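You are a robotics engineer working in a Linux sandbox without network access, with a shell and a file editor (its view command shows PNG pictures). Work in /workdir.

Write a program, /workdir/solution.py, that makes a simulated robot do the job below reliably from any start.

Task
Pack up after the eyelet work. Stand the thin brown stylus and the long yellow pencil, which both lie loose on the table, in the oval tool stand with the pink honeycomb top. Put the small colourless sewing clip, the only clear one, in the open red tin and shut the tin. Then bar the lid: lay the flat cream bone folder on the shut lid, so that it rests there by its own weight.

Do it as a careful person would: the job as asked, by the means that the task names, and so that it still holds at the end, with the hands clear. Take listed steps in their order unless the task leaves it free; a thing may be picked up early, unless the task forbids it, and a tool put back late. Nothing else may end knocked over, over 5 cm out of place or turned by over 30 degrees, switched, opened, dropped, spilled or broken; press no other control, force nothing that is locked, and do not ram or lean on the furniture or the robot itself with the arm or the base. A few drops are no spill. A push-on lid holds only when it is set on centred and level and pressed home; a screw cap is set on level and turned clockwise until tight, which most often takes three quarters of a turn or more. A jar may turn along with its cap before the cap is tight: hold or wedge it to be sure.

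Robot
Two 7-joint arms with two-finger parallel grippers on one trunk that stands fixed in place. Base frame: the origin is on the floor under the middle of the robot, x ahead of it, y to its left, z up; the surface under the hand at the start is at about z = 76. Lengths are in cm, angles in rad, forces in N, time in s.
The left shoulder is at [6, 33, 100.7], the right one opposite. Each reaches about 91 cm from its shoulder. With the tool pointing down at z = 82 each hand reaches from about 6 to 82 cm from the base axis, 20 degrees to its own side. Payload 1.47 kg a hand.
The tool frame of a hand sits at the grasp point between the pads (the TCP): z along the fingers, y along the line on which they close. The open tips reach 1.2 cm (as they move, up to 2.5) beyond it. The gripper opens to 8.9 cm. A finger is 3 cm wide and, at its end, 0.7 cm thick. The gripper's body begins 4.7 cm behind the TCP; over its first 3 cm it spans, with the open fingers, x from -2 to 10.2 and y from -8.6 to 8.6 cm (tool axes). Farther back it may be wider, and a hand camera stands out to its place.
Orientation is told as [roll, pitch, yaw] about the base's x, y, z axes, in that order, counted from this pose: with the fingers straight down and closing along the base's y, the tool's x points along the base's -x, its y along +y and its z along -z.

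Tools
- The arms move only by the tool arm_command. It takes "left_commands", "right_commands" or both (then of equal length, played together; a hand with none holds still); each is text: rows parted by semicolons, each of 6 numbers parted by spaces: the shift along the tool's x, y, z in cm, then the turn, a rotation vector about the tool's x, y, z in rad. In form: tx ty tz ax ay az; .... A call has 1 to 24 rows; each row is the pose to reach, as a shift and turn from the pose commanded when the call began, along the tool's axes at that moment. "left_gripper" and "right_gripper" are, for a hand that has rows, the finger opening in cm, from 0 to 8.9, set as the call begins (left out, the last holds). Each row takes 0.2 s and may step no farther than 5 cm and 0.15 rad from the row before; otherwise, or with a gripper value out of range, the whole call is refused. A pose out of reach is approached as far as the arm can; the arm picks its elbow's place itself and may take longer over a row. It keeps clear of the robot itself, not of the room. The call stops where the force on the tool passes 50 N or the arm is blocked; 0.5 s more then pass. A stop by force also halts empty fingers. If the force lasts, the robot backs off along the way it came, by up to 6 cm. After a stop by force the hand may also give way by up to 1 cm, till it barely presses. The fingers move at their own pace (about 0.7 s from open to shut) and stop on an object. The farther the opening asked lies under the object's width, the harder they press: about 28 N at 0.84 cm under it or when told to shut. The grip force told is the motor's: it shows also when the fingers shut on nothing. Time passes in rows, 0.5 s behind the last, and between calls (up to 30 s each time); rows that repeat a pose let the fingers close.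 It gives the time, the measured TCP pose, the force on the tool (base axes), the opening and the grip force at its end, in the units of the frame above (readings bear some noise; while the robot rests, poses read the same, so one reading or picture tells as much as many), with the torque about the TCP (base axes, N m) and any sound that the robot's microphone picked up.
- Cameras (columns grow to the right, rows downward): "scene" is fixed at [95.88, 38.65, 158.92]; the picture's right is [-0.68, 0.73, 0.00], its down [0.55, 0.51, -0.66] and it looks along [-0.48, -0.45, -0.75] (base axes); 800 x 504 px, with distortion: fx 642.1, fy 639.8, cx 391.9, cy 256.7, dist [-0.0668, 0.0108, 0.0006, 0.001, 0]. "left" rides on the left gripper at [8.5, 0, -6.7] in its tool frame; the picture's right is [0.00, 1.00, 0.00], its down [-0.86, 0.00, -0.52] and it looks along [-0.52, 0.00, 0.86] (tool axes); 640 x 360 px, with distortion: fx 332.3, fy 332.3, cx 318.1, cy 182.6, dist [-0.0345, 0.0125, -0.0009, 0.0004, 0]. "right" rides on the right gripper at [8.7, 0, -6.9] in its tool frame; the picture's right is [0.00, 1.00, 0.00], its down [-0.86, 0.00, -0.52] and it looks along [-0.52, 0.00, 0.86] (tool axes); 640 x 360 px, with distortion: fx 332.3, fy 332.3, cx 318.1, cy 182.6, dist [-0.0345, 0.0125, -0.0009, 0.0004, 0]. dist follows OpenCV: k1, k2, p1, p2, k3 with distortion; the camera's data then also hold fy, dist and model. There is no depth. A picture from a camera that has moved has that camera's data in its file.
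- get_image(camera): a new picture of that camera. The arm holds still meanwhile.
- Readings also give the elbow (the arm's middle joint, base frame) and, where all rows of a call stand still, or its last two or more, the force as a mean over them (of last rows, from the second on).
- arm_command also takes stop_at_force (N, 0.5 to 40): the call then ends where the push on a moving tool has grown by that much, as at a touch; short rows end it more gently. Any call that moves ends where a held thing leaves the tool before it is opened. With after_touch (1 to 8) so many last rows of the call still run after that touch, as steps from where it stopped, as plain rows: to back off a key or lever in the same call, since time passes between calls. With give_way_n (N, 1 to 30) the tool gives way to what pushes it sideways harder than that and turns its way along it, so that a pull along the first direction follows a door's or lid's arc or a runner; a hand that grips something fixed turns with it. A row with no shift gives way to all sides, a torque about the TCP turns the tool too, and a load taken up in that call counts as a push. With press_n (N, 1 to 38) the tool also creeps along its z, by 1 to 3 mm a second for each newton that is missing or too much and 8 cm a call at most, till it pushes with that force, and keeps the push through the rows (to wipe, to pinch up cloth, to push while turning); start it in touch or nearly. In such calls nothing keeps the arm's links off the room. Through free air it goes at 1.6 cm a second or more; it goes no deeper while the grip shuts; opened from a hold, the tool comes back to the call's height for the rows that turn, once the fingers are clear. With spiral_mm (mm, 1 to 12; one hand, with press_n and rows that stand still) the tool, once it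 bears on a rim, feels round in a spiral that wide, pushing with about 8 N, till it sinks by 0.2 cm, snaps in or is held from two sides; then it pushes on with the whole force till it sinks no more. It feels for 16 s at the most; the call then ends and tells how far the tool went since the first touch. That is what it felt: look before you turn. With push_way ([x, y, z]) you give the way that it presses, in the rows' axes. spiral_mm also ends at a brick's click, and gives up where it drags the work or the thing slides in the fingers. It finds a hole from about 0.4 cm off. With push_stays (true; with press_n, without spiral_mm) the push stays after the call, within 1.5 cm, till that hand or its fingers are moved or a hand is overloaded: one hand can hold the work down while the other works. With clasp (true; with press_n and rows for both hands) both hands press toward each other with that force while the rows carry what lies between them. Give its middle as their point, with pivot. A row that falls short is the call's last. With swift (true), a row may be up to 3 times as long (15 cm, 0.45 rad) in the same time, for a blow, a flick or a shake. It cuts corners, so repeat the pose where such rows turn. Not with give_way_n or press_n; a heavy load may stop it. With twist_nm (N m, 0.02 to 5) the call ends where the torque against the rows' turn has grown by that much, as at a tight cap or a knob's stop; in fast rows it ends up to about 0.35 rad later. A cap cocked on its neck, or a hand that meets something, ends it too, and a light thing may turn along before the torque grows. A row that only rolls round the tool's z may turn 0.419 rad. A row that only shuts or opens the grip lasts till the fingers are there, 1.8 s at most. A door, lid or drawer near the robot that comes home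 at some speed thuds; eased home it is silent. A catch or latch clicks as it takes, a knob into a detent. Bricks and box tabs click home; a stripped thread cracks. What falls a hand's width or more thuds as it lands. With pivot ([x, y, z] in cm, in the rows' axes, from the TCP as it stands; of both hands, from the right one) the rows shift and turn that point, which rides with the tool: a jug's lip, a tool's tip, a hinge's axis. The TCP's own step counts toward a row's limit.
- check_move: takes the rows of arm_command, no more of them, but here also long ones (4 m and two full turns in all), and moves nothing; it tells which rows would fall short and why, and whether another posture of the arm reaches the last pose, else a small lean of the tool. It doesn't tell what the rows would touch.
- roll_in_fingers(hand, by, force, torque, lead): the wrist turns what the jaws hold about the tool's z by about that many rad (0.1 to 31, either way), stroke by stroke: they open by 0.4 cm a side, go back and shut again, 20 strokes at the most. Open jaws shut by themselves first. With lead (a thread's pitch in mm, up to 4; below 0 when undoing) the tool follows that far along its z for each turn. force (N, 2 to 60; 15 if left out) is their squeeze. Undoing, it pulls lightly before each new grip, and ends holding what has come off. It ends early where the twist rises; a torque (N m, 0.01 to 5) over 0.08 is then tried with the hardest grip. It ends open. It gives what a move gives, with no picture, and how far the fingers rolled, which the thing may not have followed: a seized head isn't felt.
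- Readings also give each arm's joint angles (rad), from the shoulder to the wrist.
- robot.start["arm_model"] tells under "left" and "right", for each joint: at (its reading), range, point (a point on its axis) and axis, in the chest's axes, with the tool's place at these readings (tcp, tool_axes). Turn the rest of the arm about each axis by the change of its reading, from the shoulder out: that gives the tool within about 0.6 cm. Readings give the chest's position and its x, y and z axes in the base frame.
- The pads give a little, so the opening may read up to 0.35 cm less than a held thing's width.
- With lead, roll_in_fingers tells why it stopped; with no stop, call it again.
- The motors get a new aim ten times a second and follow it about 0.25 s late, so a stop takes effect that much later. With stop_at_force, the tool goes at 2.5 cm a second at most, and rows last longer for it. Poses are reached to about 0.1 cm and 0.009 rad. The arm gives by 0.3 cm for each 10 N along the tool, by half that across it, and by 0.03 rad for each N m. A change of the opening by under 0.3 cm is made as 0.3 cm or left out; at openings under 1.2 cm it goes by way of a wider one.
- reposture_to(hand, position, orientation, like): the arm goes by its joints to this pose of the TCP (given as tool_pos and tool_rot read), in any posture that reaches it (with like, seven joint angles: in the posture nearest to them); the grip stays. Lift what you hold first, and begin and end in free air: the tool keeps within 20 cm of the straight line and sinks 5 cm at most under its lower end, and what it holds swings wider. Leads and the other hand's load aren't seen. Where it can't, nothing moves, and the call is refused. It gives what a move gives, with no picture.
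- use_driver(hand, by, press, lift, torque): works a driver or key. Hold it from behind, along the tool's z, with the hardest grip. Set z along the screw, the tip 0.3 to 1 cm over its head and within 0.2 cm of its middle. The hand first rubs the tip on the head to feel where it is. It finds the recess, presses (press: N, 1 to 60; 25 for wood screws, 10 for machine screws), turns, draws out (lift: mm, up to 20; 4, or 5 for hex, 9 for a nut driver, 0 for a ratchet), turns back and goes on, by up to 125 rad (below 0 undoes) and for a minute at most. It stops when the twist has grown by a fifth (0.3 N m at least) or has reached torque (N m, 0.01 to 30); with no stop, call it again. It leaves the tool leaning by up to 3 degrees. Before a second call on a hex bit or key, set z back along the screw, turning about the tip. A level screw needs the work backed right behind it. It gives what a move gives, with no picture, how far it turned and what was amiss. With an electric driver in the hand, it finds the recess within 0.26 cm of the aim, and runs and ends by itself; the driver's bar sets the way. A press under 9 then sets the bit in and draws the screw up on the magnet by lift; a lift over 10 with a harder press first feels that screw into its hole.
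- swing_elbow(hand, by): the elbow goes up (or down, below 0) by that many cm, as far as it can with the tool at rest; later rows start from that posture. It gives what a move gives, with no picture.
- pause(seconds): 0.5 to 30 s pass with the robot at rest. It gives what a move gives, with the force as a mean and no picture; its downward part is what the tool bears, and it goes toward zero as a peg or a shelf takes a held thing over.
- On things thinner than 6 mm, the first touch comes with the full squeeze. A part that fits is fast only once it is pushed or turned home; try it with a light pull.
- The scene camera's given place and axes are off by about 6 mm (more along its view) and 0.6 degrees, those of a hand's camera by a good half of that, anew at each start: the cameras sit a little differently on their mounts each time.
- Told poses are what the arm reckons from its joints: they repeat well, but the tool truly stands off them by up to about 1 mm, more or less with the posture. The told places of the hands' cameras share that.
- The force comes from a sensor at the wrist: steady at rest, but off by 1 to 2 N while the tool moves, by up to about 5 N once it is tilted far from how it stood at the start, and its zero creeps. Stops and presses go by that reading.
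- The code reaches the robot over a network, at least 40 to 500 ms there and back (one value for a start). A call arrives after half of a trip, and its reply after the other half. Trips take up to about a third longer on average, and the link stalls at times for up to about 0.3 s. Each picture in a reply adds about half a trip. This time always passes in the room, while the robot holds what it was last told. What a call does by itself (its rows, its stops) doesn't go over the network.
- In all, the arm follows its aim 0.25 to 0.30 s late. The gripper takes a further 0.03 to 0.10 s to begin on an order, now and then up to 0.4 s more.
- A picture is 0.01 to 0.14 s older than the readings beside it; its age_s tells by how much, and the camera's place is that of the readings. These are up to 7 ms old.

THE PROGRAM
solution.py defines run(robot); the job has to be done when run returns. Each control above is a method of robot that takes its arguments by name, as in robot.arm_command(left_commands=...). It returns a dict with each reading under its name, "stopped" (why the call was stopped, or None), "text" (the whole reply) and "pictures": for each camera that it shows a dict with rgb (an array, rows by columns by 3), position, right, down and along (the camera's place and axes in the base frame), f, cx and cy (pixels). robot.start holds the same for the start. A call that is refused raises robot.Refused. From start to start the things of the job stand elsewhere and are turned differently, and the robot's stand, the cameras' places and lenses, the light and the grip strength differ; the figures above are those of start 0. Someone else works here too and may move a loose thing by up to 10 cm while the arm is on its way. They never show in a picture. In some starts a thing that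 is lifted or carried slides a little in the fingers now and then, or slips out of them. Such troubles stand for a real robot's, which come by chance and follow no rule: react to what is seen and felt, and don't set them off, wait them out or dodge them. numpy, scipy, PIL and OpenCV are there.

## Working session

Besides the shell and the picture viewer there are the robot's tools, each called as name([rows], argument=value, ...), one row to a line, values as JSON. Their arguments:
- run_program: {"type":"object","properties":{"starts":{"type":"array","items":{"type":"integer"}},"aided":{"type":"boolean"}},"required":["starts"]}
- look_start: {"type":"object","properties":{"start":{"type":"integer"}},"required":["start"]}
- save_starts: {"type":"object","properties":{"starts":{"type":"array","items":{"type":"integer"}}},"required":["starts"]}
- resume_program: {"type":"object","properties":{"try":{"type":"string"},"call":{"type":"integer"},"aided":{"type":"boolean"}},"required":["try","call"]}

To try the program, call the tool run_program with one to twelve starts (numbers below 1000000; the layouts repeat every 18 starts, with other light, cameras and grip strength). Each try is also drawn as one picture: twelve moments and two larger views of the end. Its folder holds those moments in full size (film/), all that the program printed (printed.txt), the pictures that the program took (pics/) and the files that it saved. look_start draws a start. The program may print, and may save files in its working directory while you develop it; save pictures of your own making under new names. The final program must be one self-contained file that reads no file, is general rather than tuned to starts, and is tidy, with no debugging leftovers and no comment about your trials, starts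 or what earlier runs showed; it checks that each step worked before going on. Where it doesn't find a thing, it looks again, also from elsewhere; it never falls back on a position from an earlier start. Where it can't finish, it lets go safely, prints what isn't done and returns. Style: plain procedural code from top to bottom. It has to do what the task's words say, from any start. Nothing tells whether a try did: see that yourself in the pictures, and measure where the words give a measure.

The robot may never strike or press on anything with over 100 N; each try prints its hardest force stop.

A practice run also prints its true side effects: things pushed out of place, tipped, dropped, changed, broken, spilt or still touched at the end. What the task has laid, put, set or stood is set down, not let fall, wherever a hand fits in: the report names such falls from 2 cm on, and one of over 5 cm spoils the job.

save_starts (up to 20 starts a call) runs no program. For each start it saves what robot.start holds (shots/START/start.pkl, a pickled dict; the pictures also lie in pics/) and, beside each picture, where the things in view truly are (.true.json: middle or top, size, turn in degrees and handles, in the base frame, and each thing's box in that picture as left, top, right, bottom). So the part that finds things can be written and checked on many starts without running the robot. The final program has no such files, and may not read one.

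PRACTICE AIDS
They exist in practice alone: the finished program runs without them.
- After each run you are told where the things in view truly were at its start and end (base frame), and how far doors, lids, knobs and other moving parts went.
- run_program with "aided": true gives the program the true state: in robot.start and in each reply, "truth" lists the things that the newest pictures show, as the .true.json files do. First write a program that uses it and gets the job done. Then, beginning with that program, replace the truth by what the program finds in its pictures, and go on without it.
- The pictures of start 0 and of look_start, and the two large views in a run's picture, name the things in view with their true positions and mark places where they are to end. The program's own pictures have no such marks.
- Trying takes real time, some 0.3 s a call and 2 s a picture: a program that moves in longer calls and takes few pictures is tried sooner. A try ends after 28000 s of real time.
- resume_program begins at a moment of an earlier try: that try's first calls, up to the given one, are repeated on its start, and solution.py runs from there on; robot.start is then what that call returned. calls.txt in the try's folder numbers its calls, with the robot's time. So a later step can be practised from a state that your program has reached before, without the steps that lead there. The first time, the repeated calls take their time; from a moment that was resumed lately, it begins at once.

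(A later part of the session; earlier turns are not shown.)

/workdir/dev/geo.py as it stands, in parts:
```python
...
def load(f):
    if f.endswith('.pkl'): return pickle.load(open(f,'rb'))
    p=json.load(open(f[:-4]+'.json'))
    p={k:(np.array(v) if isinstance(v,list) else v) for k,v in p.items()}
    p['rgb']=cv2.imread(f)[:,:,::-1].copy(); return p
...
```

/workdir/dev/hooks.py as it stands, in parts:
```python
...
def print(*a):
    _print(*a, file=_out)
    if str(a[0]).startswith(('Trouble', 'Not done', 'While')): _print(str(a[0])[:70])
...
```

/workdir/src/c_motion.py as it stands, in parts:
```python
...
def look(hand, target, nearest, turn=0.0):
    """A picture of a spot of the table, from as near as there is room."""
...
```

```bash
cd /workdir && cat src/d_steps.py
```

```text
# ---------------------------------------------------------------- the stylus and the pencil
# A rod is laid so that the hand can take it at a slant, with its point ahead of the fingers.
# Half a turn of the wrist then sets it upright, with the point in the camera's view.

def laying_place(hand, name):
    """A place on roomy bare table, between the rod and the stand, at which the hand can take the rod at a slant."""
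    rod, stand = job.places[name], job.places["stand"]
    spots = np.moveaxis(np.indices(job.bare.shape), 0, -1) * CELL + AREA[0]
    room = ndimage.distance_transform_edt(job.bare & (top_at(spots, 0.5, clutter=False, but=[name]) <= TABLE), CELL)
    points, options = hand_points(2.4), []
    for spot in stand[:2] + np.stack(grid(24, 24, 2), -1).reshape(-1, 2):
        place = np.append(spot, bearing(hand, spot) - 0.93 * SIDE[hand])
        free = room[cells(on_thing(place, np.linspace(-7.5, 7.5, 11), 0, 0))].min()
        if free > 1.5:
            pose = slant_pose(hand, name, place)
            options.append((3 * strain(hand, pose) + 3 * max(lack(pose, points, 1.2, but=[name]) - 0.05, 0)
                            + 0.2 * (distance(place, stand) + distance(place, rod)) - 2 * min(free, 6.5), tuple(place)))
    if not options:
        raise Trouble(f"there is no room to lay the {name}")
    return np.array(min(options)[1])


def slant_pose(hand, name, place):
    return pinch_pose(hand, place, (RODS[name]["length"] / 2 - RODS[name]["grip"], 0, SLANT), TABLE)


def lay_rod(name, place):
    hand, grip, _ = plan(name, (0, -1.5, 1.5, -3, 3), TABLE, [place], TABLE)
    pinch(hand, name, pinch_pose(hand, job.places[name], grip, TABLE))
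    pose = pinch_pose(hand, place, grip, TABLE)
    travel(hand, pose + UP * 2)
    if lower(hand, pose, 0.7, 3) > 1.5:
        raise Trouble(f"something is in the way of the {name}")
    let_go(hand, place)


def rod_line(pose, tip, held):
    tip, held = in_base(pose, [tip, held])
    return tip, unit(tip - held)


def gauge_rod(hand, name, tip, held, turn, spot):
    """Touches the table with the upright rod and looks at it. Gives the line of sight to the end of its body and that
    end's height, both for the hand's pose at the touch."""
    pose = pose_with(np.append(spot[:2], TABLE), tip, turn)
    travel(hand, pose + UP * 2.5)
    if abs(lower(hand, pose, 2.5, 1.5)) > 2.3:
        raise Trouble(f"the {name} has shifted too far in the fingers")
    pose, pic = pose_of(hand), picture(hand)
    point, way = rod_line(pose, tip, held)
    pixel = held_rod_end(pic, name, np.append(point[:2], TABLE), way)
    if pixel is None:
        raise Trouble(f"the held {name} doesn't show as it should")
    return pose, pic, pixel


def rod_tip(name, held, pose, pic, pixel, sag=0.0):
    """The rod's point in the tool's axes, from its gauging; sag is how much lower the camera is than thought.

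    Unless the picture clearly shows otherwise, the rod is held on the line on which it was taken.
    """
    rod = RODS[name]
    end = at_height(dict(pic, position=pic["position"] - [0, 0, sag]), pixel, TABLE + rod["cone"])
    end = in_tool(pose, end + unit(pic["along"] * [1, 1, 0]) * rod["width"] / 2) * [1, 0, 1]
    on_line = held + job.load.line * (job.load.line @ (end - held))
    end = on_line if np.linalg.norm(end - on_line) < 0.3 else end
    return end + rod["cone"] * unit(end - held)


def upright(tip, held, turn, lean=0.0):
    """The hand's spin and lean with which the held rod is upright, but for this lean of its top."""
    fingers = optimize.fsolve(lambda q: rod_line(np.r_[0, 0, 0, turn[0], q], tip, held)[1][:2] + lean, turn[1:])
    return np.r_[turn[0], fingers]


def raise_rod(hand, name, tip, held, turn, spot):
    """Gauges the held rod, and tilts the hand until the rod is upright. Gives the hand's spin and lean, and the gauging."""
    for _ in range(3):
        gauging = gauge_rod(hand, name, tip, held, turn, spot)
        tip = rod_tip(name, held, *gauging)
        job.load.points = np.linspace(tip, tip + (held - tip) * RODS[name]["length"] / RODS[name]["grip"], 12)
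        better = upright(tip, held, turn)
        if np.linalg.norm(better - turn) < 0.1:
            return turn, gauging
        if abs(np.linalg.norm(better[1:]) - SLANT) > 0.35:
            break
        turn = better
    raise Trouble(f"the {name} has turned too far in the fingers")


def free_hole(turn):
    """The hole that is farthest from a rod that stands already or, for the first rod, from the hand."""
    holes = on_thing(job.places["stand"], *np.transpose(HOLES), STAND_TOP)
    apart = [sum(distance(hole, end) for ends in job.standing.values() for end in ends) or hole[:2] @ turn[1:] for hole in holes]
    return HOLES[np.argmax(apart)]


def insert_rod(hand, name, held, turn, gauging):
    """Lowers the rod through a hole to the stand's floor. False if it has to be gauged anew first.

    It arrives leaning a little into a corner of the hole, so that it has no way to fall when let go.
    """
    hole, tip, play = free_hole(turn), rod_tip(name, held, *gauging), RODS[name]["play"]
    ahead = np.append(unit(turn[1:]), 0)
    corner = max((np.append(heading(job.places["stand"][2] + k * np.pi / 4), 0) for k in (1, 3, 5, 7)), key=ahead.dot)
    travel(hand, pose_with(on_thing(job.places["stand"], *hole, STAND_TOP + 1), tip, turn))
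    for nudge in (0, -0.3, 0.3, -0.6, 0.6):
        pose, pic = pose_of(hand), picture(hand)
        pixel = held_rod_end(pic, name, *rod_line(pose, tip, held))
        if pixel is None or abs(pixel[1] - gauging[2][1]) > 2.5:
            return False
        stand, sag, fit = fit_lattice(pic, job.places["stand"])
        if fit < 0.65:
            raise Trouble("the stand isn't where it was")
        stand = fit_lattice(dict(pic, position=pic["position"] - [0, 0, sag]), stand)[0]
        tip = rod_tip(name, held, *gauging, 0.6 * sag)
        leaning = upright(tip, held, turn, 0.55 * play * corner[:2] / (STAND_TOP - STAND_FLOOR))
        above = pose_with(on_thing(stand, *hole, STAND_TOP + 0.6) + nudge * ahead, tip, leaning)
        seat = pose_with(on_thing(stand, *hole, STAND_FLOOR) + nudge * ahead + 0.45 * play * corner, tip, leaning)
        move(hand, above, step=1.0)
        move(hand, seat + (seat - above) / 3, guard=2.5, step=0.25)
        if pose_of(hand)[2] - seat[2] < 0.9:
            job.standing[name] = on_thing(stand, *hole, np.array([STAND_TOP, STAND_FLOOR + RODS[name]["length"]]))
            return True
        move(hand, above + UP * 0.4, step=1.0)
    raise Trouble(f"the {name} didn't go into the stand")


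def stand_rod(name):
    others = [place[1] for thing, place in job.places.items() if thing == "open tin"]
    hand = "left" if others and "stand" in job.places and others[0] < job.places["stand"][1] else "right"
    find("stand", hand)
    rod, _ = find(name, hand)
    job.standing.pop(name, None)
    spot = laying_place(hand, name)
    if distance(rod, spot) > 3 or abs(wrap(rod[2] - spot[2])) > 0.2:
        lay_rod(name, spot)
        rod, _ = find(name, hand)
        if distance(rod, spot) > 4 or abs(wrap(rod[2] - spot[2])) > 0.25:
            raise Trouble(f"the {name} isn't where it was laid")
    pinch(hand, name, slant_pose(hand, name, rod))

    length, width, grip = (RODS[name][key] for key in ("length", "width", "grip"))
    tip, held = in_tool(job.load.pose, on_thing(rod, [length / 2, length / 2 - grip], 0, TABLE + width / 2)) * [1, 0, 1]
    job.load.line, turn = unit(tip - held), job.load.pose[3:] + [np.pi * SIDE[hand], 0, 0]
    for _ in range(4):
        turn, gauging = raise_rod(hand, name, tip, held, turn, rod)
        tip = rod_tip(name, held, *gauging)
        if insert_rod(hand, name, held, turn, gauging):
            let_go(hand)
            move(hand, pose_of(hand) + np.r_[-6 * unit(turn[1:]), 2, 0, 0, 0], step=1.5)
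            return
    raise Trouble(f"the {name} keeps shifting in the fingers")


def rod_stands(name):
    if "stand" not in job.places:
        return False
    stand, pics = job.places["stand"], []
    hand = job.busy or nearer_hand(stand)
    for pose in side_views(hand, np.append(stand[:2], STAND_TOP + 4), stand[2] + np.radians([60, 120, 240, 300]), 28):
        travel(hand, raised(pose, hand_points(OPEN), 2.5), OPEN)
        pics.append(picture(hand))
        exact, _, fit = fit_lattice(pics[-1], stand)
        stand = exact if fit > 0.55 else stand
        if len(pics) > 1:
            ends, score = standing_rod(pics, name, stand)
            if score > 0.45:
                job.standing[name] = ends
                job.places.pop(name, None)
                return True
    return False


# ---------------------------------------------------------------- the clip

def spot_in(tin, spot):
    return np.append(on_thing(tin, spot[0], spot[1], 0)[:2], tin[2] + spot[2])


def follow(hand, name, pose):
    """Carries the load to just over this pose at the tin, and gives the tin's place.

    The fingers hide much of the tin from there, so unless it shows where it was, it is looked at from higher up.
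    """
    last = job.places[name]
    travel(hand, pose + UP * 2.5)
    place, fit = fit_rim(picture(hand), last) if name == "open tin" else match(picture(hand), name, last, 1)
    if fit > 0.17 and distance(place, last) < 0.5:
        return np.append((place[:2] + last[:2]) / 2, last[2])
    higher = pose_with(np.append(last[:2], TIN_RIM), CAMERA + 19 * PAST_FINGERS, pose[3:])
    travel(hand, raised(higher, np.vstack([hand_points(2), job.load.points]), 1.5))
    pic = picture(hand)
    place, fit = fit_rim(pic, last) if name == "open tin" else (None, 0)
    if fit < 0.27:
        place = recognise(pic, name, last, 11)
    if place is None:
        raise Trouble("the tin isn't where it was")
    note_place(name, place)
    return place


def room_at_tin(points):
    """How near these points come to the open tin, to the space over it and to the back of its lid."""
    (a, b), height = in_thing(job.places["open tin"], points), points[:, 2] - TIN_RIM
    c, s = heading(LID_OPEN)
    behind = np.maximum(a - HINGE, 0) * s + np.maximum(height, 0) * c
    return np.max([np.abs(b) - 3.3, -HINGE - a, height - 7 * ramp(a, 1.5, HINGE), behind - 0.2], 0).min()


def way_to_clip():
    """How the fingers get astride the clip at a slant: the hand, its opening, the clip's width there, the pose, the way back."""
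    clip, options = job.places["clip"], []
    for hand, quarter, skew, tilt, short in product(SIDE, range(4), (0, -0.26, 0.26), (0.6, 0.8, 1.0), (0, 0.8)):
        turn, width = quarter * np.pi / 2 + skew, (1.0, 2.7)[quarter % 2]
        opening = np.abs(heading(turn)) @ [1.0, 2.7] + 1.0
        pose, points = pinch_pose(hand, clip, (-short * np.cos(turn), turn, tilt), TABLE), hand_points(opening)
        back = np.r_[-5 * heading(pose[3]), 0, 0, 0, 0]
        room = min(room_at_tin(in_base(pose + share * back, points)) for share in (0, 0.3, 0.6, 1))
        if room > -0.2 and max(lack(pose + share * back, points, 0.8, clutter=False, but=["clip", "open tin"]) for share in (0, 1)) < 0.1:
            cost = (2 * (strain(hand, pose) + strain(hand, pose + back)) + lack(pose + back, points, 1, but=["clip"])
                    + 8 * (not job.bare[cells(clip + back[:3])]) + 3 * width + 4 * abs(skew) + tilt + short
                    - 2 * min(room, 1.8) - 5 * min(room, 0.4))
            options.append((cost, hand, opening, width, pose, back))
    if not options:
        raise Trouble("there is no room to get at the clip")
    return min(options, key=lambda option: option[0])[1:]


def draw_out_clip():
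    """Where there is no room to take the clip from above, the fingers slide in at a slant and draw it out."""
    hand, opening, width, pose, back = way_to_clip()
    travel(hand, pose + back + UP * 2, opening)
    pose[2] += lower(hand, pose + back, 0.7, 2) + 0.15
    move(hand, pose + back, pose, guard=3, step=0.5)
    set_opening(hand, width - 0.45)       # shut farther, they would shoot off a clip that they hold badly
    move(hand, pose + back, step=0.5)
    set_opening(hand, opening)
    job.places["clip"] += back[:3]


def put_clip():
    tin, pic = find("open tin")
    spot, astray = free_spot(pic, tin), "clip" in job.set_down and clip_at_tin(pic, tin)
    if astray and astray[1]:
        return
    floor, drop = TIN_RIM - 0.2 if astray else TABLE, TIN_RIM + 0.1
    for _ in range(3):
        job.places["clip"] = spot_in(tin, astray[0]) if astray else find("clip", job.busy)[0]
        hand, grip, target = plan("clip", [0], floor, [spot_in(tin, spot + [0, 0, turn]) for turn in (0, np.pi)], drop)
        pose = pinch_pose(hand, job.places["clip"], grip, floor)
        if astray or lack(pose, hand_points(1 + GAP), 0.6, clutter=False, but=["clip"]) < 0.1:
            break
        draw_out_clip()
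    else:
        raise Trouble("there is no room to take the clip")
    spot[2] = target[2] - tin[2]
    pinch(hand, "clip", pose)
    tin = follow(hand, "open tin", pinch_pose(hand, target, grip, drop))
    pose = pinch_pose(hand, spot_in(tin, spot), grip, drop)
    travel(hand, pose + UP * 2)
    if lower(hand, pose, 0, 2) > 0.5:
        raise Trouble("something is in the way over the tin")
    let_go(hand, gap=0.6)


def clip_in_tin():
    """Whether the clip lies low in the tin: by its look, or because fingers that shut at the rim's height have missed it."""
    if "clip" not in job.set_down:
        return False
    tin, pic = find("open tin", job.busy)
    seen = clip_at_tin(pic, tin)
    if not seen:
        return False
    job.places.pop("clip", None)
    spot, clear = seen
    return clear or (tin_edge(*spot[:2]) < -0.4 and any(distance(pose, spot_in(tin, spot)) < 1 for pose in job.missed))


# ---------------------------------------------------------------- the lid

def lid_pose(hand, tin, angle, tilt, back=0.0):
    """The pose in which the shut fingers bear on the lid's back at this angle."""
    along = HINGE - 6.0 * np.cos(angle) + 0.7 * np.sin(angle) + 0.75 * min(1, angle / 0.8) + back
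    height = TIN_RIM + 0.1 + 6.0 * np.sin(angle) + 0.7 * np.cos(angle)
    turn = np.pi / 2 * np.sign(wrap(bearing(hand, tin) - tin[2]))
    return pinch_pose(hand, tin, (along, turn, tilt), height)


def shut_tin():
    name = "shut tin" if "shut tin" in job.places else "open tin"
    before = job.places[name]
    tin, _ = find(name)
    tin[2] += np.pi * (name == "shut tin" and abs(wrap(tin[2] - before[2])) > np.pi / 2)
    hand = nearer_hand(tin)
    tilt = min((0, 0.15, 0.3, 0.45), key=lambda t: strain(hand, lid_pose(hand, tin, 0, t)))
    if name == "open tin":
        travel(hand, lid_pose(hand, tin, LID_OPEN, tilt, 2) + UP * 4, 0)
        arc = [lid_pose(hand, tin, angle, tilt) for angle in np.linspace(LID_OPEN, 0.2, 12)]
        if move(hand, lid_pose(hand, tin, LID_OPEN, tilt, 2), *arc, guard=6, step=0.5):
            raise Trouble("the lid met something")
        job.places["shut tin"] = job.places.pop("open tin")
    else:
        travel(hand, lid_pose(hand, tin, 0.4, tilt), 0)
    home = lid_pose(hand, tin, 0, tilt) - UP * 0.65
    slack = 0.12 if name == "open tin" else 0.3      # if a second press goes no farther, the lid bears on what lies in the tin
    move(hand, home - UP * 0.8, guard=12, step=0.2)
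    job.lid_home = "click" in job.now["text"] or abs(pose_of(hand)[2] - home[2]) < slack


def tin_is_shut():
    name = "shut tin" if "shut tin" in job.places else "open tin"
    last = job.places[name]
    pic = look(nearer_hand(last), last, LOOKS[name][5])
    for name in ("open tin", "shut tin"):
        place = recognise(pic, name, last, 11)
        if place is not None:
            place[2] += np.pi * (name == "shut tin" and abs(wrap(place[2] - last[2])) > np.pi / 2)
            job.places.pop("open tin", None), job.places.pop("shut tin", None)
            note_place(name, place)
            return name == "shut tin" and job.lid_home
    return False


# ---------------------------------------------------------------- the folder

def litter(pic, points):
    """How much these points of the table look lighter than the table, as paper does."""
    return ramp(sample(pic["light"], project(pic, points * [1, 1, 0] + [0, 0, TABLE + 0.3])), 0.3, 0.5)


def poor_footing(pic, pose):
    """How bad it is for the fingertips to come down here: on litter, or on anything but bare table."""
    x, y = grid(1.9, 0.4, 0.1)
    y = y + (BOXES["folder"][0][2] + GAP) / 2 + 0.8
    points = in_base(pose, [np.stack([x, side * y, np.full_like(x, FINGER_END)], -1) for side in (-1, 1)])
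    low = ramp(points[..., 2] - points[..., 2].min(), 1.0, 0.3)
    return 25 * np.mean(litter(pic, points) * low) + 4 * (job.room[cells(points[low == 1])].min() < 0)


def way_out(pic, folder):
    """The way along its length (1 or -1) that takes the folder off papers under one end; 0 for no need or no room."""
    a, b = grid(0.5, 1.0, 0.1)
    behind, ahead = (litter(pic, on_thing(folder, end + a, b, 0)).mean() for end in (-8.3, 8.3))
    way = round(behind - ahead)
    return way * (top_at(on_thing(folder, way * np.arange(12), 0, 0), 2, clutter=False, but=["folder"]).max() <= TABLE)


def lay_folder():
    tin = job.places["shut tin"]
    folder, pic = find("folder")
    way = way_out(pic, folder)
    alongs = way * np.array([3.5, 4]) if way else np.arange(-4, 4.1, 0.5)
    targets = [np.append(tin[:2], tin[2] + turn) for turn in np.arange(0, 2 * np.pi, np.pi / 4)]
    floor = TIN_TOP if tin_edge(*in_thing(tin, folder)) < 0 else TABLE + 0.2
    hand, grip, target = plan("folder", alongs, floor, targets, TIN_TOP, lambda pose: poor_footing(pic, pose))
    pinch(hand, "folder", pinch_pose(hand, folder, grip, floor), 4 * way * heading(folder[2]))
    target[:2] = follow(hand, "shut tin", pinch_pose(hand, target, grip, TIN_TOP))[:2]
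    pose = pinch_pose(hand, target, grip, TIN_TOP)
    travel(hand, pose + UP * 2)
    if lower(hand, pose, 0.6, 3) > 1.5:
        raise Trouble("something is in the way over the lid")
    let_go(hand, target)


def folder_on_lid():
    last = job.places["shut tin"]
    pic = look(job.busy or nearer_hand(last), last, 26)
    tin = recognise(pic, "shut tin", last, 11)
    if tin is None:
        tin, pic = find("shut tin")
    note_place("shut tin", tin)
    folder = recognise(pic, "folder", tin, 4, TIN_TOP + 0.4)
    return job.set_down.get("folder") and folder is not None and distance(folder, tin) < 1.5


# ---------------------------------------------------------------- the job

def begin(robot):
    job.robot, job.now = robot, dict(robot.start)
    job.places, job.standing, job.set_down, job.missed = {}, {}, {}, []
    job.load, job.busy, job.wound, job.lid_home = None, None, set(), False
    job.shots, job.failed = {hand: [] for hand in SIDE}, {hand: [] for hand in SIDE}
    job.offset, job.table_colour = {}, {}
    job.bare = np.zeros(np.round((AREA[1] - AREA[0]) / CELL).astype(int), bool)
    for hand in SIDE:
        raw = robot.start["pictures"][hand]
        job.table_colour[hand] = np.median(log_colours(raw["rgb"]).reshape(-1, 3), 0)
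        take_in(hand, raw)


def tried(action, *names):
    """What the action gives; after a trouble, whatever is held is set down and None is given."""
    try:
        return action(*names)
    except Trouble as trouble:
        print(f"Trouble: {trouble}")
        put_back()


def carry_out(action, check, *names):
    """Repeats the action until the check shows that it worked."""
    for _ in range(TRIES):
        tried(action, *names)
        if tried(check, *names):
            return True
    return False


def run(robot):
    begin(robot)
    tried(park, "right")
    tried(survey)
    steps = [("stand the stylus in the stand", stand_rod, rod_stands, "stylus"),
             ("stand the pencil in the stand", stand_rod, rod_stands, "pencil"),
             ("put the clip in the tin", put_clip, clip_in_tin),
             ("shut the tin", shut_tin, tin_is_shut),
             ("lay the folder on the lid", lay_folder, folder_on_lid)]
    while steps and carry_out(*steps[0][1:]):
        print(f"Done: {steps.pop(0)[0]}")
    if job.busy:
        tried(park, job.busy)
    for step in steps:
        print(f"Not done: {step[0]}")
```

```bash
cd /workdir && ls runs | tail -12; ls runs/050_44 | head -20; grep -n -i -E 'pear|ruler|Trouble|DROP|Done' runs/050_44/log.txt | tail -40; cat dev/hooks.py; cat dev/drops.py
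```

```text
049_start46
049_start51
050_start41
050_start42
050_start43
050_start44
050_start45
050_start46
050_start48
050_start49
050_start50
050_start51


# ======== development hooks
import pickle as _pk, time as _tm, sys as _sys
_out = open('log.txt', 'w', buffering=1)
_print = print
def print(*a):
    _print(*a, file=_out)
    if str(a[0]).startswith(('Trouble', 'Not done', 'While')): _print(str(a[0])[:70])
np.set_printoptions(precision=2, suppress=True, linewidth=200)
_N = {'pic': 0, 't0': _tm.time()}
_TN = {'stylus': 'embossing stylus', 'pencil': 'pencil', 'clip': 'sewing clip', 'folder': 'bone folder', 'stand': 'tool stand', 'open tin': 'eyelet tin', 'shut tin': 'eyelet tin'}
_T = {}
def _truth(r):
    ts = [t for t in (r.get('truth') or [])]
    for t in ts:
        if t['name'] == 'sewing clip':
            old = _T.get('sewing clip')
            same = [u for u in ts if u['name'] == 'sewing clip']
            if old is None:
                if t['centre'][0] > 63.5: continue
            elif t is not min(same, key=lambda u: np.linalg.norm(np.subtract(u['centre'], old['centre']))) or (t['centre'][0] > 63.5 and np.linalg.norm(np.subtract(t['centre'], old['centre'])) > 14): continue
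        old = _T.get(t['name'])
        if old and t['name'] in _TN.values() and np.linalg.norm(np.subtract(t['centre'], old['centre'])) > 0.6 and not (job.load and _TN[job.load.name] == t['name']):
            print('  MOVED', t['name'], old['centre'], old.get('yaw'), '->', t['centre'], t.get('yaw'), t.get('tilt'))
        _T[t['name']] = t
def _tt(name):
    t = _T.get(_TN.get(name, name))
    return t and (t['centre'], t.get('yaw'), t.get('tilt'))
def _who():
    f = _sys._getframe(2); o = []
    while f and f.f_code.co_name not in ('run', 'tried'):
        if not f.f_code.co_name.startswith(('<', '_', 'w')): o.append(f.f_code.co_name)
        f = f.f_back
    return '/'.join(o[::-1])
_command = command
def command(hand, rows, opening=None, guard=None):
    try:
        return _command(hand, rows, opening, guard)
    finally:
        r = job.now; _truth(r)
        extra = [l for l in r.get('text', '').split('\n') if l.startswith('heard') or 'out of reach' in l or 'short' in l]
        print('  %6.1f' % r['t'], _who(), hand[0], len(rows), pose_of(hand), 'w', r[hand + '_width'], 'F', r[hand + '_wrist_force'], (r.get('stopped') or '')[:14], extra or '', np.round(r[hand + '_joint angles'], 1) if extra else '', _tt(job.load.name) if job.load and _T else '')
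def picture(hand):
    r = job.robot.get_image(camera=hand); _truth(r)
    raw = r['pictures'][hand]; pic = take_in(hand, raw)
    _N['pic'] += 1; pose = pose_of(hand); name = 'p%02d_%s' % (_N['pic'], _who().replace('/', '-'))
    _pk.dump(dict(raw=dict(raw, rgb=cv2.imencode('.png', raw['rgb'])[1]), hand=hand, pose=pose, opening=job.now[hand + '_width'], offset=job.offset[hand], colour=job.table_colour[hand], truth=r.get('truth'), places=dict(job.places), standing=dict(job.standing), bare=job.bare.copy(), load=job.load and dict(vars(job.load))), open(name + '.pkl', 'wb'))
    print('  PIC', name, 'offset', job.offset[hand], 'real %.0f' % (_tm.time() - _N['t0']))
    return pic
def _log(fn, show):
    def w(*a, **k):
        r = fn(*a, **k); print('    ', fn.__name__, show(a, r)); return r
    return w
match = _log(match, lambda a, r: (a[1], r[0], round(float(r[1]), 2)))
recognise = _log(recognise, lambda a, r: (a[1], r, _tt(a[1])))
fit_lattice = _log(fit_lattice, lambda a, r: (r[0], round(float(r[1]), 2), round(float(r[2]), 2)))
fit_rim = _log(fit_rim, lambda a, r: (r[0], round(float(r[1]), 2)))
held_rod_end = _log(held_rod_end, lambda a, r: (r, _tt(a[1])))
rod_tip = _log(rod_tip, lambda a, r: (r, in_base(a[2], r)))
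standing_rod = _log(standing_rod, lambda a, r: (a[1], r, _tt(a[1])))
plan = _log(plan, lambda a, r: r)
laying_place = _log(laying_place, lambda a, r: r)
free_spot = _log(free_spot, lambda a, r: r)
clip_at_tin = _log(clip_at_tin, lambda a, r: (r, _tt('clip')))
lower = _log(lower, lambda a, r: round(float(r), 2))

# ======== practice only: let things go at a random moment of their carry
_rng = None; _DROPS = {}
_command2 = command
def command(hand, rows, opening=None, guard=None):
    global _rng
    if _rng is None:
        _rng = np.random.default_rng(int(abs(np.asarray(job.robot.start['pictures']['left']['rgb'], float).sum())) % 100000 + SEED)
        _DROPS.update(COUNTS)
        _DROPS[str(_rng.choice(['stylus', 'pencil']))] = RODDROPS
    rows = np.array(rows)
    if job.load and _DROPS.get(job.load.name) and guard is None and np.hypot(*in_base(np.r_[0, 0, 0, pose_of(hand)[3:]], rows[-1, :3])[:2]) > 3 and len(rows) > 1 and opening is None:
        if _rng.uniform() < (0.35 if job.load.name in RODS else 0.75):
            _DROPS[job.load.name] -= 1
            k = max(1, round(len(rows) * _rng.uniform(0.1, 1.0)))
            _command2(hand, rows[:k])
            print('INJECTED DROP', job.load.name, pose_of(hand))
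            load, job.load = job.load, None
            _command2(hand, [np.zeros(6)], job.now[hand + '_width'] + 1.0)
            job.load = load
            return _command2(hand, [np.zeros(6)], 0)
    return _command2(hand, rows, opening, guard)
_print0 = print
def print(*a):
    if 'have lost' in str(a[0]): _print(*a, file=_out)
    else: _print0(*a)ls: cannot access 'runs/050_44': No such file or directory
grep: runs/050_44/log.txt: No such file or directory
```

```bash
cd /workdir && ls runs/050_start44 | grep -v pkl; grep -n -i -E 'lay_folder|Trouble|DROP|Done' runs/050_start44/log.txt | cut -c1-230 | tail -60
```

```text
calls.txt
film
film.png
log.txt
pics
printed.txt
solution.py
95:Done: stand the stylus in the stand
166:Done: stand the pencil in the stand
190:Trouble: the fingers have lost the clip
245:INJECTED DROP clip [40.39 21.1  82.19 -1.34  0.07 -0.29]
249:Trouble: the fingers have lost the clip
296:Done: put the clip in the tin
315:Done: shut the tin
316:   356.8 lay_folder/find/close_look/look/travel/park/travel/move/command l 9 [34.92 38.02 99.96  0.   -0.   -0.01] w 8.88 F [0.2, 0.1, 0.1]    
317:   359.6 lay_folder/find/close_look/look/travel/move/command r 11 [ 64.35 -17.28  96.6    0.26   0.57   0.15] w 8.88 F [-0.2, -0.3, 1.0]    
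318:   361.8 lay_folder/find/close_look/look/travel/move/command r 2 [ 64.4  -17.24  92.54   0.26   0.57   0.15] w 8.88 F [0.2, -0.2, 0.5]    
319:  PIC p32_lay_folder-find-close_look-look offset [-0.18  0.01 -0.14] real 603
323:   363.9 lay_folder/pinch/travel/move/command r 1 [ 64.41 -17.25  93.08   0.26   0.57   0.15] w 8.88 F [0.1, -0.2, 0.6]    
324:   365.2 lay_folder/pinch/travel/move/command r 3 [ 64.48 -16.62  93.13   0.1    0.45   0.05] w 3.15 F [-0.2, -0.2, 0.5]    
325:   369.7 lay_folder/pinch/travel/move/command r 4 [ 64.52 -16.47  83.15   0.1    0.45   0.05] w 3.15 F [0.1, -0.2, 0.7]    
326:   371.5 lay_folder/pinch/lower/move/command r 2 [ 64.53 -16.45  80.11   0.1    0.45   0.05] w 3.15 F [0.1, -0.3, 0.6]    
327:   373.4 lay_folder/pinch/lower/move/command r 7 [ 64.52 -16.54  79.06   0.1    0.45   0.05] w 3.15 F [0.0, -0.5, 1.1] stopped in row   
329:   376.0 lay_folder/pinch/move/command r 8 [ 60.56 -17.01  80.63   0.1    0.45   0.05] w 1.85 F [0.1, -0.5, 0.2]    ([64.7, -16.6, 78.0], -174.0, 1)
330:   378.0 lay_folder/follow/travel/move/command r 6 [ 60.62 -17.04  89.37   0.1    0.44   0.05] w 1.85 F [0.2, -0.4, 0.2]    ([64.7, -16.6, 86.7], -174.0, 1)
331:   379.8 lay_folder/follow/travel/move/command r 6 [56.06 -4.16 89.36  0.4   0.4   0.16] w 1.85 F [0.6, -0.6, 0.1]    ([59.8, -2.6, 86.7], -158.0, 1)
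332:INJECTED DROP folder [56.06 -4.16 89.36  0.4   0.4   0.16]
334:   380.8 lay_folder/follow/travel/move/command r 1 [56.02 -4.16 89.42  0.4   0.39  0.16] w 2.79 F [0.2, -0.4, 0.7]    
335:   381.9 lay_folder/follow/travel/move/command r 1 [56.03 -4.16 89.41  0.4   0.39  0.16] w 0.0 F [0.2, -0.4, 0.6]    
336:Trouble: the fingers have lost the folder
345:   390.0 lay_folder/find/close_look/look/travel/move/command r 3 [43.11  7.77 98.32  0.84  0.33  0.37] w 8.88 F [0.4, -0.4, 0.4]    
346:   391.6 lay_folder/find/close_look/look/travel/move/command r 5 [53.54 -5.58 98.19  0.52  0.42  0.24] w 8.88 F [0.2, -0.4, 0.4]    
347:   394.2 lay_folder/find/close_look/look/travel/move/command r 2 [53.57 -5.53 92.87  0.52  0.42  0.24] w 8.88 F [0.2, 0.2, 0.6]    
348:  PIC p34_lay_folder-find-close_look-look offset [-0.18  0.01 -0.14] real 667
351:   396.2 lay_folder/find/close_look/look/travel/move/command r 2 [53.51 -5.55 98.31  0.52  0.43  0.25] w 8.88 F [0.2, -0.5, 0.4]    
352:   397.1 lay_folder/find/close_look/look/travel/move/command r 1 [56.24 -4.79 98.27  0.51  0.47  0.26] w 8.88 F [0.3, -0.3, 0.7]    
353:   399.9 lay_folder/find/close_look/look/travel/move/command r 2 [56.11 -4.8  92.69  0.51  0.47  0.26] w 8.88 F [0.3, -0.3, 0.5]    
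354:  PIC p35_lay_folder-find-close_look-look offset [-0.18  0.01 -0.14] real 675
358:   402.8 lay_folder/pinch/travel/move/command r 2 [56.09 -4.78 98.25  0.51  0.47  0.26] w 8.88 F [0.2, -0.2, 0.2]    
359:   404.6 lay_folder/pinch/travel/move/command r 6 [59.32 -3.   98.42  0.42  0.    0.  ] w 3.15 F [0.3, 0.1, 0.6]    
360:   411.4 lay_folder/pinch/travel/move/command r 6 [59.23 -2.95 82.57  0.41  0.    0.  ] w 3.15 F [0.2, -0.4, 0.4]    
361:   413.1 lay_folder/pinch/lower/move/command r 1 [59.28 -3.   79.79  0.41  0.    0.  ] w 3.15 F [0.4, -0.2, 0.6]    
362:   415.0 lay_folder/pinch/lower/move/command r 8 [59.31 -3.02 78.65  0.41  0.    0.  ] w 3.15 F [0.1, -0.3, 1.0] stopped in row   
364:   417.0 lay_folder/pinch/move/command r 6 [59.29 -3.01 80.18  0.41  0.    0.  ] w 1.85 F [0.4, -0.4, 0.0]    ([59.4, -2.9, 77.9], -157.0, 1)
365:   418.6 lay_folder/follow/travel/move/command r 4 [59.32 -3.01 85.23  0.41 -0.01  0.  ] w 1.85 F [0.4, -0.2, 0.1]    ([59.4, -2.9, 83.0], -157.0, 0)
366:   421.2 lay_folder/follow/travel/move/command r 10 [44.96  9.83 85.18  0.79  0.    0.  ] w 1.85 F [0.7, -0.4, 0.5]    ([45.1, 10.0, 82.9], -135.0, 1)
367:   423.0 lay_folder/follow/travel/move/command r 2 [44.91  9.87 82.13  0.79  0.   -0.  ] w 1.85 F [0.5, -0.3, 0.2]    ([45.0, 10.0, 79.9], -135.0, 1)
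368:  PIC p36_lay_folder-follow offset [-0.18  0.01 -0.14] real 796
370:   424.5 lay_folder/travel/move/command r 2 [44.99  9.94 81.68  0.78 -0.   -0.  ] w 1.85 F [0.4, -0.4, 0.2]    ([45.1, 10.1, 79.4], -135.0, 1)
371:   425.5 lay_folder/lower/move/command r 1 [44.9   9.93 80.63  0.79 -0.    0.01] w 1.85 F [0.2, -0.4, 0.2]    ([45.0, 10.1, 78.4], -135.0, 0)
372:   427.3 lay_folder/lower/move/command r 7 [44.96  9.96 79.77  0.79  0.   -0.  ] w 1.85 F [0.5, -0.3, 1.5] stopped in row   ([45.1, 10.1, 77.5], -135.0, 1)
374:   428.2 lay_folder/let_go/set_opening/command r 1 [44.96  9.97 79.8   0.79  0.   -0.  ] w 3.09 F [0.1, -0.1, 1.5]    
383:Done: lay the folder on the lid
```

```bash
cd /workdir && cat dev/mkresume.py; grep -n -E '^ *[0-9]+ ' runs/050_start44/calls.txt | awk 'NR>215 && NR<275' | cut -c1-150 | head -5; wc -l runs/050_start44/calls.txt; grep -n '35[0-9]\.\|36[0-3]\.' runs/050_start44/calls.txt | cut -c1-120 | tail; ls runs/050_start44/p3[0-3]*
```

```text
# usage: mkresume.py PKLGLOB FIRST_STEP  -> appends a run() that restores the job's state from a logged picture
import sys,glob,pickle,base64,zlib,numpy as np
f=glob.glob(sys.argv[1])[0]; d=pickle.load(open(f,'rb')); run=f.rsplit('/',1)[0]
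col,off={}, {}
for g in sorted(glob.glob(run+'/p*.pkl')):
    e=pickle.load(open(g,'rb')); col[e['hand']]=e['colour']; off[e['hand']]=e['offset']
blob=base64.b64encode(zlib.compress(pickle.dumps(dict(places=d['places'],standing=d['standing'],bare=d['bare'],col=col,off=off,hand=d['hand'])))).decode()
print(f'''

def run(robot):
    import base64, zlib
    S = _pk.loads(zlib.decompress(base64.b64decode("{blob}")))
    job.robot, job.now = robot, dict(robot.start)
    job.now.update(robot.pause(seconds=0.5))
    job.places, job.standing, job.set_down, job.missed = S['places'], S['standing'], {{'clip': False}}, []
    job.load, job.busy, job.lid_home, job.wound = None, S['hand'], False, set(); robot.start['left_joint angles'], robot.start['right_joint angles'] = [0.84, -0.51, -0.452, 2.22, -0.218, 1.391, -2.665], [0.841, -0.278, -0.175, 2.0, -0.049, 1.415, -2.461]
    job.shots, job.failed = {{hand: [0] * 9 for hand in SIDE}}, {{hand: [] for hand in SIDE}}
    job.offset, job.table_colour, job.bare = S['off'], S['col'], S['bare']
    note_bare(job.bare)
    steps = [("put the clip in the tin", put_clip, clip_in_tin), ("shut the tin", shut_tin, tin_is_shut), ("lay the folder on the lid", lay_folder, folder_on_lid)][{sys.argv[2]}:]
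    while steps and carry_out(*steps[0][1:]):
        print(f"Done: {{steps.pop(0)[0]}}")
    tried(park, job.busy)
    for step in steps: print(f"Not done: {{step[0]}}")
''')
216:216 423.0 s get_image
217:217 424.5 s arm_command
218:218 425.5 s arm_command
219:219 427.3 s arm_command
220:220 428.2 s arm_command
226 runs/050_start44/calls.txt
178:178 350.4 s arm_command
179:179 353.1 s arm_command
180:180 353.2 s get_image
181:181 356.8 s arm_command
182:182 359.6 s arm_command
183:183 361.8 s arm_command
184:184 361.9 s get_image
185:185 363.9 s arm_command
runs/050_start44/p30_shut_tin-find-close_look-look.pkl
runs/050_start44/p31_tin_is_shut-look.pkl
runs/050_start44/p32_lay_folder-find-close_look-look.pkl
runs/050_start44/p33_folder_on_lid-look.pkl
```

```bash
cd /workdir && python - <<'E'
import pickle,glob,re
for run in ['050_start44','050_start45','047_start31','050_start43','050_start46']:
    print(run)
    for f in sorted(glob.glob(f'runs/{run}/p*.pkl')):
        d=pickle.load(open(f,'rb'))
        for t in d['truth'] or []:
            if 'pear' in t['name'] or 'ruler' in t['name'] or 'pliers' in t['name']:
                print('  ',f.split('/')[-1][:40],t['name'],t['centre'],t.get('yaw'),t.get('tilt'))
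E
```

```text
050_start44
   p02_survey-look.pkl pear card [67.5, -21.8, 77.6] 23.0 22
   p03_survey-look.pkl pear card [67.5, -21.8, 77.6] 23.0 22
   p04_stand_rod-find-close_look-look.pkl pear card [67.5, -21.8, 77.6] 23.0 22
   p08_stand_rod-insert_rod.pkl pear card [67.5, -21.8, 77.6] 23.0 22
   p09_rod_stands.pkl pear card [67.5, -21.8, 77.6] 23.0 22
   p09_rod_stands.pkl punch pliers [76.3, -24.7, 77.5] 22.0 2
   p10_rod_stands.pkl pear card [67.5, -21.8, 77.6] 23.0 22
   p11_stand_rod-find-close_look-look.pkl pear card [67.5, -21.8, 77.6] 23.0 22
   p12_stand_rod-find-close_look-look.pkl pear card [67.5, -21.8, 77.6] 23.0 22
   p13_stand_rod-find-close_look-look.pkl pear card [67.5, -21.8, 77.6] 23.0 22
   p14_stand_rod-raise_rod-gauge_rod.pkl pear card [67.5, -21.8, 77.6] 23.0 22
   p15_stand_rod-insert_rod.pkl pear card [67.5, -21.8, 77.6] 23.0 22
   p16_rod_stands.pkl pear card [67.5, -21.8, 77.6] 23.0 22
   p16_rod_stands.pkl punch pliers [76.3, -24.7, 77.5] 22.0 2
   p17_rod_stands.pkl pear card [67.5, -21.8, 77.6] 23.0 22
   p32_lay_folder-find-close_look-look.pkl pear card [67.5, -21.8, 77.6] 23.0 22
   p32_lay_folder-find-close_look-look.pkl punch pliers [76.3, -24.7, 77.5] 22.0 2
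   p32_lay_folder-find-close_look-look.pkl pliers handle [76.6, -29.1, 77.4] None None
   p34_lay_folder-find-close_look-look.pkl pear card [67.4, -21.7, 77.6] 22.0 23
   p35_lay_folder-find-close_look-look.pkl pear card [67.4, -21.7, 77.6] 22.0 23
050_start45
   p02_survey-look.pkl pear card [67.5, -16.8, 77.6] 23.0 22
   p03_survey-look.pkl pear card [67.5, -16.8, 77.6] 23.0 22
   p03_survey-look.pkl punch pliers [76.3, -19.7, 77.5] 22.0 2
   p04_stand_rod-find-close_look-look.pkl pear card [67.5, -16.8, 77.6] 23.0 22
   p08_stand_rod-insert_rod.pkl pear card [67.5, -16.8, 77.6] 23.0 22
   p09_rod_stands.pkl pear card [67.5, -16.8, 77.6] 23.0 22
   p09_rod_stands.pkl punch pliers [76.3, -19.7, 77.5] 22.0 2
   p10_rod_stands.pkl pear card [67.5, -16.8, 77.6] 23.0 22
   p11_stand_rod-find-close_look-look.pkl pear card [67.5, -16.8, 77.6] 23.0 22
   p12_stand_rod-find-close_look-look.pkl pear card [67.5, -16.8, 77.6] 23.0 22
   p13_stand_rod-find-close_look-look.pkl pear card [67.5, -16.8, 77.6] 23.0 22
   p14_stand_rod-raise_rod-gauge_rod.pkl pear card [67.5, -16.8, 77.6] 23.0 22
   p15_stand_rod-insert_rod.pkl pear card [67.5, -16.8, 77.6] 23.0 22
   p16_rod_stands.pkl pear card [67.5, -16.8, 77.6] 23.0 22
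   p16_rod_stands.pkl punch pliers [76.3, -19.7, 77.5] 22.0 2
   p17_rod_stands.pkl pear card [67.5, -16.8, 77.6] 23.0 22
   p28_lay_folder-find-close_look-look.pkl pear card [67.5, -16.8, 77.6] 23.0 22
   p28_lay_folder-find-close_look-look.pkl punch pliers [76.3, -19.7, 77.5] 22.0 2
   p28_lay_folder-find-close_look-look.pkl pliers handle [76.6, -24.1, 77.4] None None
047_start31
   p04_stand_rod-find-close_look-look.pkl pear card [82.5, -31.8, 77.6] 23.0 22
   p08_rod_stands.pkl pear card [82.5, -31.8, 77.6] 23.0 22
   p09_rod_stands.pkl pear card [82.5, -31.8, 77.6] 23.0 22
   p09_rod_stands.pkl punch pliers [91.3, -34.7, 77.5] 22.0 2
   p12_stand_rod-find-close_look-look.pkl pear card [82.5, -31.8, 77.6] 23.0 22
   p15_stand_rod-find-close_look-look.pkl pear card [82.5, -31.8, 77.6] 23.0 22
   p16_stand_rod-raise_rod-gauge_rod.pkl pear card [82.5, -31.8, 77.6] 23.0 22
   p17_stand_rod-insert_rod.pkl pear card [82.5, -31.8, 77.6] 23.0 22
   p18_rod_stands.pkl pear card [82.5, -31.8, 77.6] 23.0 22
   p19_rod_stands.pkl pear card [82.5, -31.8, 77.6] 23.0 22
   p19_rod_stands.pkl punch pliers [91.3, -34.7, 77.5] 22.0 2
   p20_stand_rod-find-close_look-look.pkl pear card [82.5, -31.8, 77.6] 23.0 22
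   p21_stand_rod-find-close_look-look.pkl pear card [82.5, -31.8, 77.6] 23.0 22
   p21_stand_rod-find-close_look-look.pkl ruler [86.6, -42.1, 76.2] -33.0 1
   p21_stand_rod-find-close_look-look.pkl punch pliers [91.3, -34.7, 77.5] 22.0 2
   p22_stand_rod-find-close_look-look.pkl pear card [82.5, -31.8, 77.6] 23.0 22
   p23_stand_rod-raise_rod-gauge_rod.pkl pear card [82.5, -31.8, 77.6] 23.0 22
   p23_stand_rod-raise_rod-gauge_rod.pkl ruler [86.6, -42.1, 76.2] -33.0 1
   p24_stand_rod-insert_rod.pkl pear card [82.5, -31.8, 77.6] 23.0 22
   p25_stand_rod-raise_rod-gauge_rod.pkl pear card [82.5, -31.8, 77.6] 23.0 22
   p25_stand_rod-raise_rod-gauge_rod.pkl ruler [86.6, -42.1, 76.2] -33.0 1
   p26_stand_rod-insert_rod.pkl pear card [82.5, -31.8, 77.6] 23.0 22
   p27_rod_stands.pkl pear card [82.5, -31.8, 77.6] 23.0 22
   p28_rod_stands.pkl pear card [82.5, -31.8, 77.6] 23.0 22
   p28_rod_stands.pkl punch pliers [91.3, -34.7, 77.5] 22.0 2
   p42_lay_folder-find-close_look-look.pkl pear card [82.5, -31.8, 77.6] 23.0 22
   p42_lay_folder-find-close_look-look.pkl punch pliers [91.3, -34.7, 77.5] 22.0 2
   p44_lay_folder-find-close_look-look.pkl pear card [82.3, -31.4, 77.5] 22.0 21
   p44_lay_folder-find-close_look-look.pkl punch pliers [91.3, -34.7, 77.6] 22.0 2
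   p45_lay_folder-find-close_look-look.pkl pear card [82.3, -31.4, 77.5] 22.0 21
   p45_lay_folder-find-close_look-look.pkl punch pliers [91.3, -34.7, 77.6] 22.0 2
050_start43
   p02_survey-look.pkl pear card [72.5, -26.8, 77.6] 23.0 22
   p03_survey-look.pkl pear card [72.5, -26.8, 77.6] 23.0 22
   p04_stand_rod-find-close_look-look.pkl pear card [72.5, -26.8, 77.6] 23.0 22
   p08_stand_rod-insert_rod.pkl pear card [72.5, -26.8, 77.6] 23.0 22
   p09_rod_stands.pkl pear card [72.5, -26.8, 77.6] 23.0 22
   p09_rod_stands.pkl punch pliers [81.3, -29.7, 77.5] 22.0 2
   p10_rod_stands.pkl pear card [72.5, -26.8, 77.6] 23.0 22
   p11_stand_rod-find-close_look-look.pkl pear card [72.5, -26.8, 77.6] 23.0 22
   p12_stand_rod-find-close_look-look.pkl pear card [72.5, -26.8, 77.6] 23.0 22
   p13_stand_rod-find-close_look-look.pkl pear card [72.5, -26.8, 77.6] 23.0 22
   p14_stand_rod-raise_rod-gauge_rod.pkl pear card [72.5, -26.8, 77.6] 23.0 22
   p15_stand_rod-insert_rod.pkl pear card [72.5, -26.8, 77.6] 23.0 22
   p16_rod_stands.pkl pear card [72.5, -26.8, 77.6] 23.0 22
   p16_rod_stands.pkl punch pliers [81.3, -29.7, 77.5] 22.0 2
   p17_rod_stands.pkl pear card [72.5, -26.8, 77.6] 23.0 22
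   p33_lay_folder-find-close_look-look.pkl pear card [72.5, -26.8, 77.6] 23.0 22
   p33_lay_folder-find-close_look-look.pkl punch pliers [81.3, -29.7, 77.5] 22.0 2
   p33_lay_folder-find-close_look-look.pkl pliers handle [81.6, -34.1, 77.4] None None
   p35_lay_folder-find-close_look-look.pkl pear card [72.5, -26.7, 77.6] 22.0 22
050_start46
   p02_survey-look.pkl pear card [82.5, -16.8, 77.6] 23.0 22
   p03_survey-look.pkl pear card [82.5, -16.8, 77.6] 23.0 22
   p04_stand_rod-find-close_look-look.pkl pear card [82.5, -16.8, 77.6] 23.0 22
   p08_stand_rod-insert_rod.pkl pear card [82.5, -16.8, 77.6] 23.0 22
   p09_rod_stands.pkl pear card [82.5, -16.8, 77.6] 23.0 22
   p11_stand_rod-find-close_look-look.pkl pear card [82.5, -16.8, 77.6] 23.0 22
   p12_stand_rod-find-close_look-look.pkl pear card [82.5, -16.8, 77.6] 23.0 22
   p12_stand_rod-find-close_look-look.pkl ruler [86.6, -27.1, 76.2] -33.0 1
   p13_stand_rod-find-close_look-look.pkl pear card [82.5, -16.8, 77.6] 23.0 22
   p13_stand_rod-find-close_look-look.pkl ruler [86.6, -27.1, 76.2] -33.0 1
   p14_stand_rod-raise_rod-gauge_rod.pkl pear card [82.5, -16.8, 77.6] 23.0 22
   p14_stand_rod-raise_rod-gauge_rod.pkl ruler [86.6, -27.1, 76.2] -33.0 1
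   p15_stand_rod-insert_rod.pkl pear card [82.5, -16.8, 77.6] 23.0 22
   p16_rod_stands.pkl pear card [82.5, -16.8, 77.6] 23.0 22
   p34_lay_folder-find-close_look-look.pkl pear card [82.5, -16.8, 77.6] 23.0 22
   p34_lay_folder-find-close_look-look.pkl punch pliers [91.3, -19.7, 77.5] 22.0 2
   p34_lay_folder-find-close_look-look.pkl ruler [86.6, -27.1, 76.2] -33.0 1
```

```bash
cd /workdir && diff src_v1/d_steps.py src/d_steps.py | tail -60; diff src_v1/c_motion.py src/c_motion.py | grep -A12 -B3 -i 'waits\|draw' | head -60; python - <<'E'
import pickle,cv2,numpy as np
ims=[]
for f in ['runs/050_start44/p32_lay_folder-find-close_look-look.pkl','runs/050_start44/p34_lay_folder-find-close_look-look.pkl']:
    d=pickle.load(open(f,'rb')); im=cv2.imdecode(d['raw']['rgb'],1)[...,::-1]
    ims.append(cv2.resize(im,None,fx=2,fy=2,interpolation=cv2.INTER_CUBIC))
cv2.imwrite('/tmp/v.png',np.vstack(ims))
E
```

```text
>     """Where there is no room to take the clip from above, the fingers slide in at a slant and draw it out."""
>     hand, opening, width, pose, back = way_to_clip()
223c236
<     set_opening(hand, 0)
---
>     set_opening(hand, width - 0.45)       # shut farther, they would shoot off a clip that they hold badly
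226c239
<     job.places["clip"] = clip + back[:3]
---
>     job.places["clip"] += back[:3]
231a245,246
>     if astray and astray[1]:
>         return
244c259
<     tin = follow(hand, "open tin", pinch_pose(hand, target, grip, drop)[3:])
---
>     tin = follow(hand, "open tin", pinch_pose(hand, target, grip, drop))
252a268
>     """Whether the clip lies low in the tin: by its look, or because fingers that shut at the rim's height have missed it."""
257,259c273,277
<     if seen:
<         job.places.pop("clip", None)
<     return bool(seen and seen[1])
---
>     if not seen:
>         return False
>     job.places.pop("clip", None)
>     spot, clear = seen
>     return clear or (tin_edge(*spot[:2]) < -0.4 and any(distance(pose, spot_in(tin, spot)) < 1 for pose in job.missed))
287a306
>     slack = 0.12 if name == "open tin" else 0.3      # if a second press goes no farther, the lid bears on what lies in the tin
289c308
<     job.lid_home = "click" in job.now["text"] or abs(pose_of(hand)[2] - home[2]) < 0.12
---
>     job.lid_home = "click" in job.now["text"] or abs(pose_of(hand)[2] - home[2]) < slack
313,314c332,333
< def litter_under(pic, pose):
<     """The share of the fingertips' outer parts, and of a margin round them, that would come down on litter."""
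---
> def poor_footing(pic, pose):
>     """How bad it is for the fingertips to come down here: on litter, or on anything but bare table."""
318c337,338
<     return np.mean(litter(pic, points) * ramp(points[..., 2] - points[..., 2].min(), 1.0, 0.3))
---
>     low = ramp(points[..., 2] - points[..., 2].min(), 1.0, 0.3)
>     return 25 * np.mean(litter(pic, points) * low) + 4 * (job.room[cells(points[low == 1])].min() < 0)
336c356
<     hand, grip, target = plan("folder", alongs, floor, targets, TIN_TOP, lambda pose: 25 * litter_under(pic, pose))
---
>     hand, grip, target = plan("folder", alongs, floor, targets, TIN_TOP, lambda pose: poor_footing(pic, pose))
338c358
<     target[:2] = follow(hand, "shut tin", pinch_pose(hand, target, grip, TIN_TOP)[3:])[:2]
---
>     target[:2] = follow(hand, "shut tin", pinch_pose(hand, target, grip, TIN_TOP))[:2]
361,362c381,382
<     job.places, job.standing, job.set_down = {}, {}, {}
<     job.load, job.busy, job.lid_home = None, None, False
---
>     job.places, job.standing, job.set_down, job.missed = {}, {}, {}, []
>     job.load, job.busy, job.wound, job.lid_home = None, None, set(), False
197c226,227
<     move(hand, here, here + UP * 0.6, job.load.pose + UP * 1.5, opening=0, step=0.7)
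---
>     waits = 1 if np.any(draw) else 3      # papers under a thing are stirred for as long as it is gripped on them
>     move(hand, *[here] * waits, here + UP * 0.6, job.load.pose + UP * 1.5, opening=0, step=0.7)
199d228
<         job.failed[hand].append(pose)
200a230
>     job.missed.pop()
227c257
<     """The hand, grip and target with which a thing is taken and set down with the least strain and crowding."""
---
>     """The hand, grip and target with which a thing is moved with the least strain and crowding, away from missed grips."""
239c269,270
<         takes.append((cost(hand, pose) + hindrance(pose) + 0.8 * abs(along) + 3 * tilt, hand, grip, pose[3]))
---
>         missed = sum(np.exp(-distance(pose, spot) / 2) for spot in job.missed)
```

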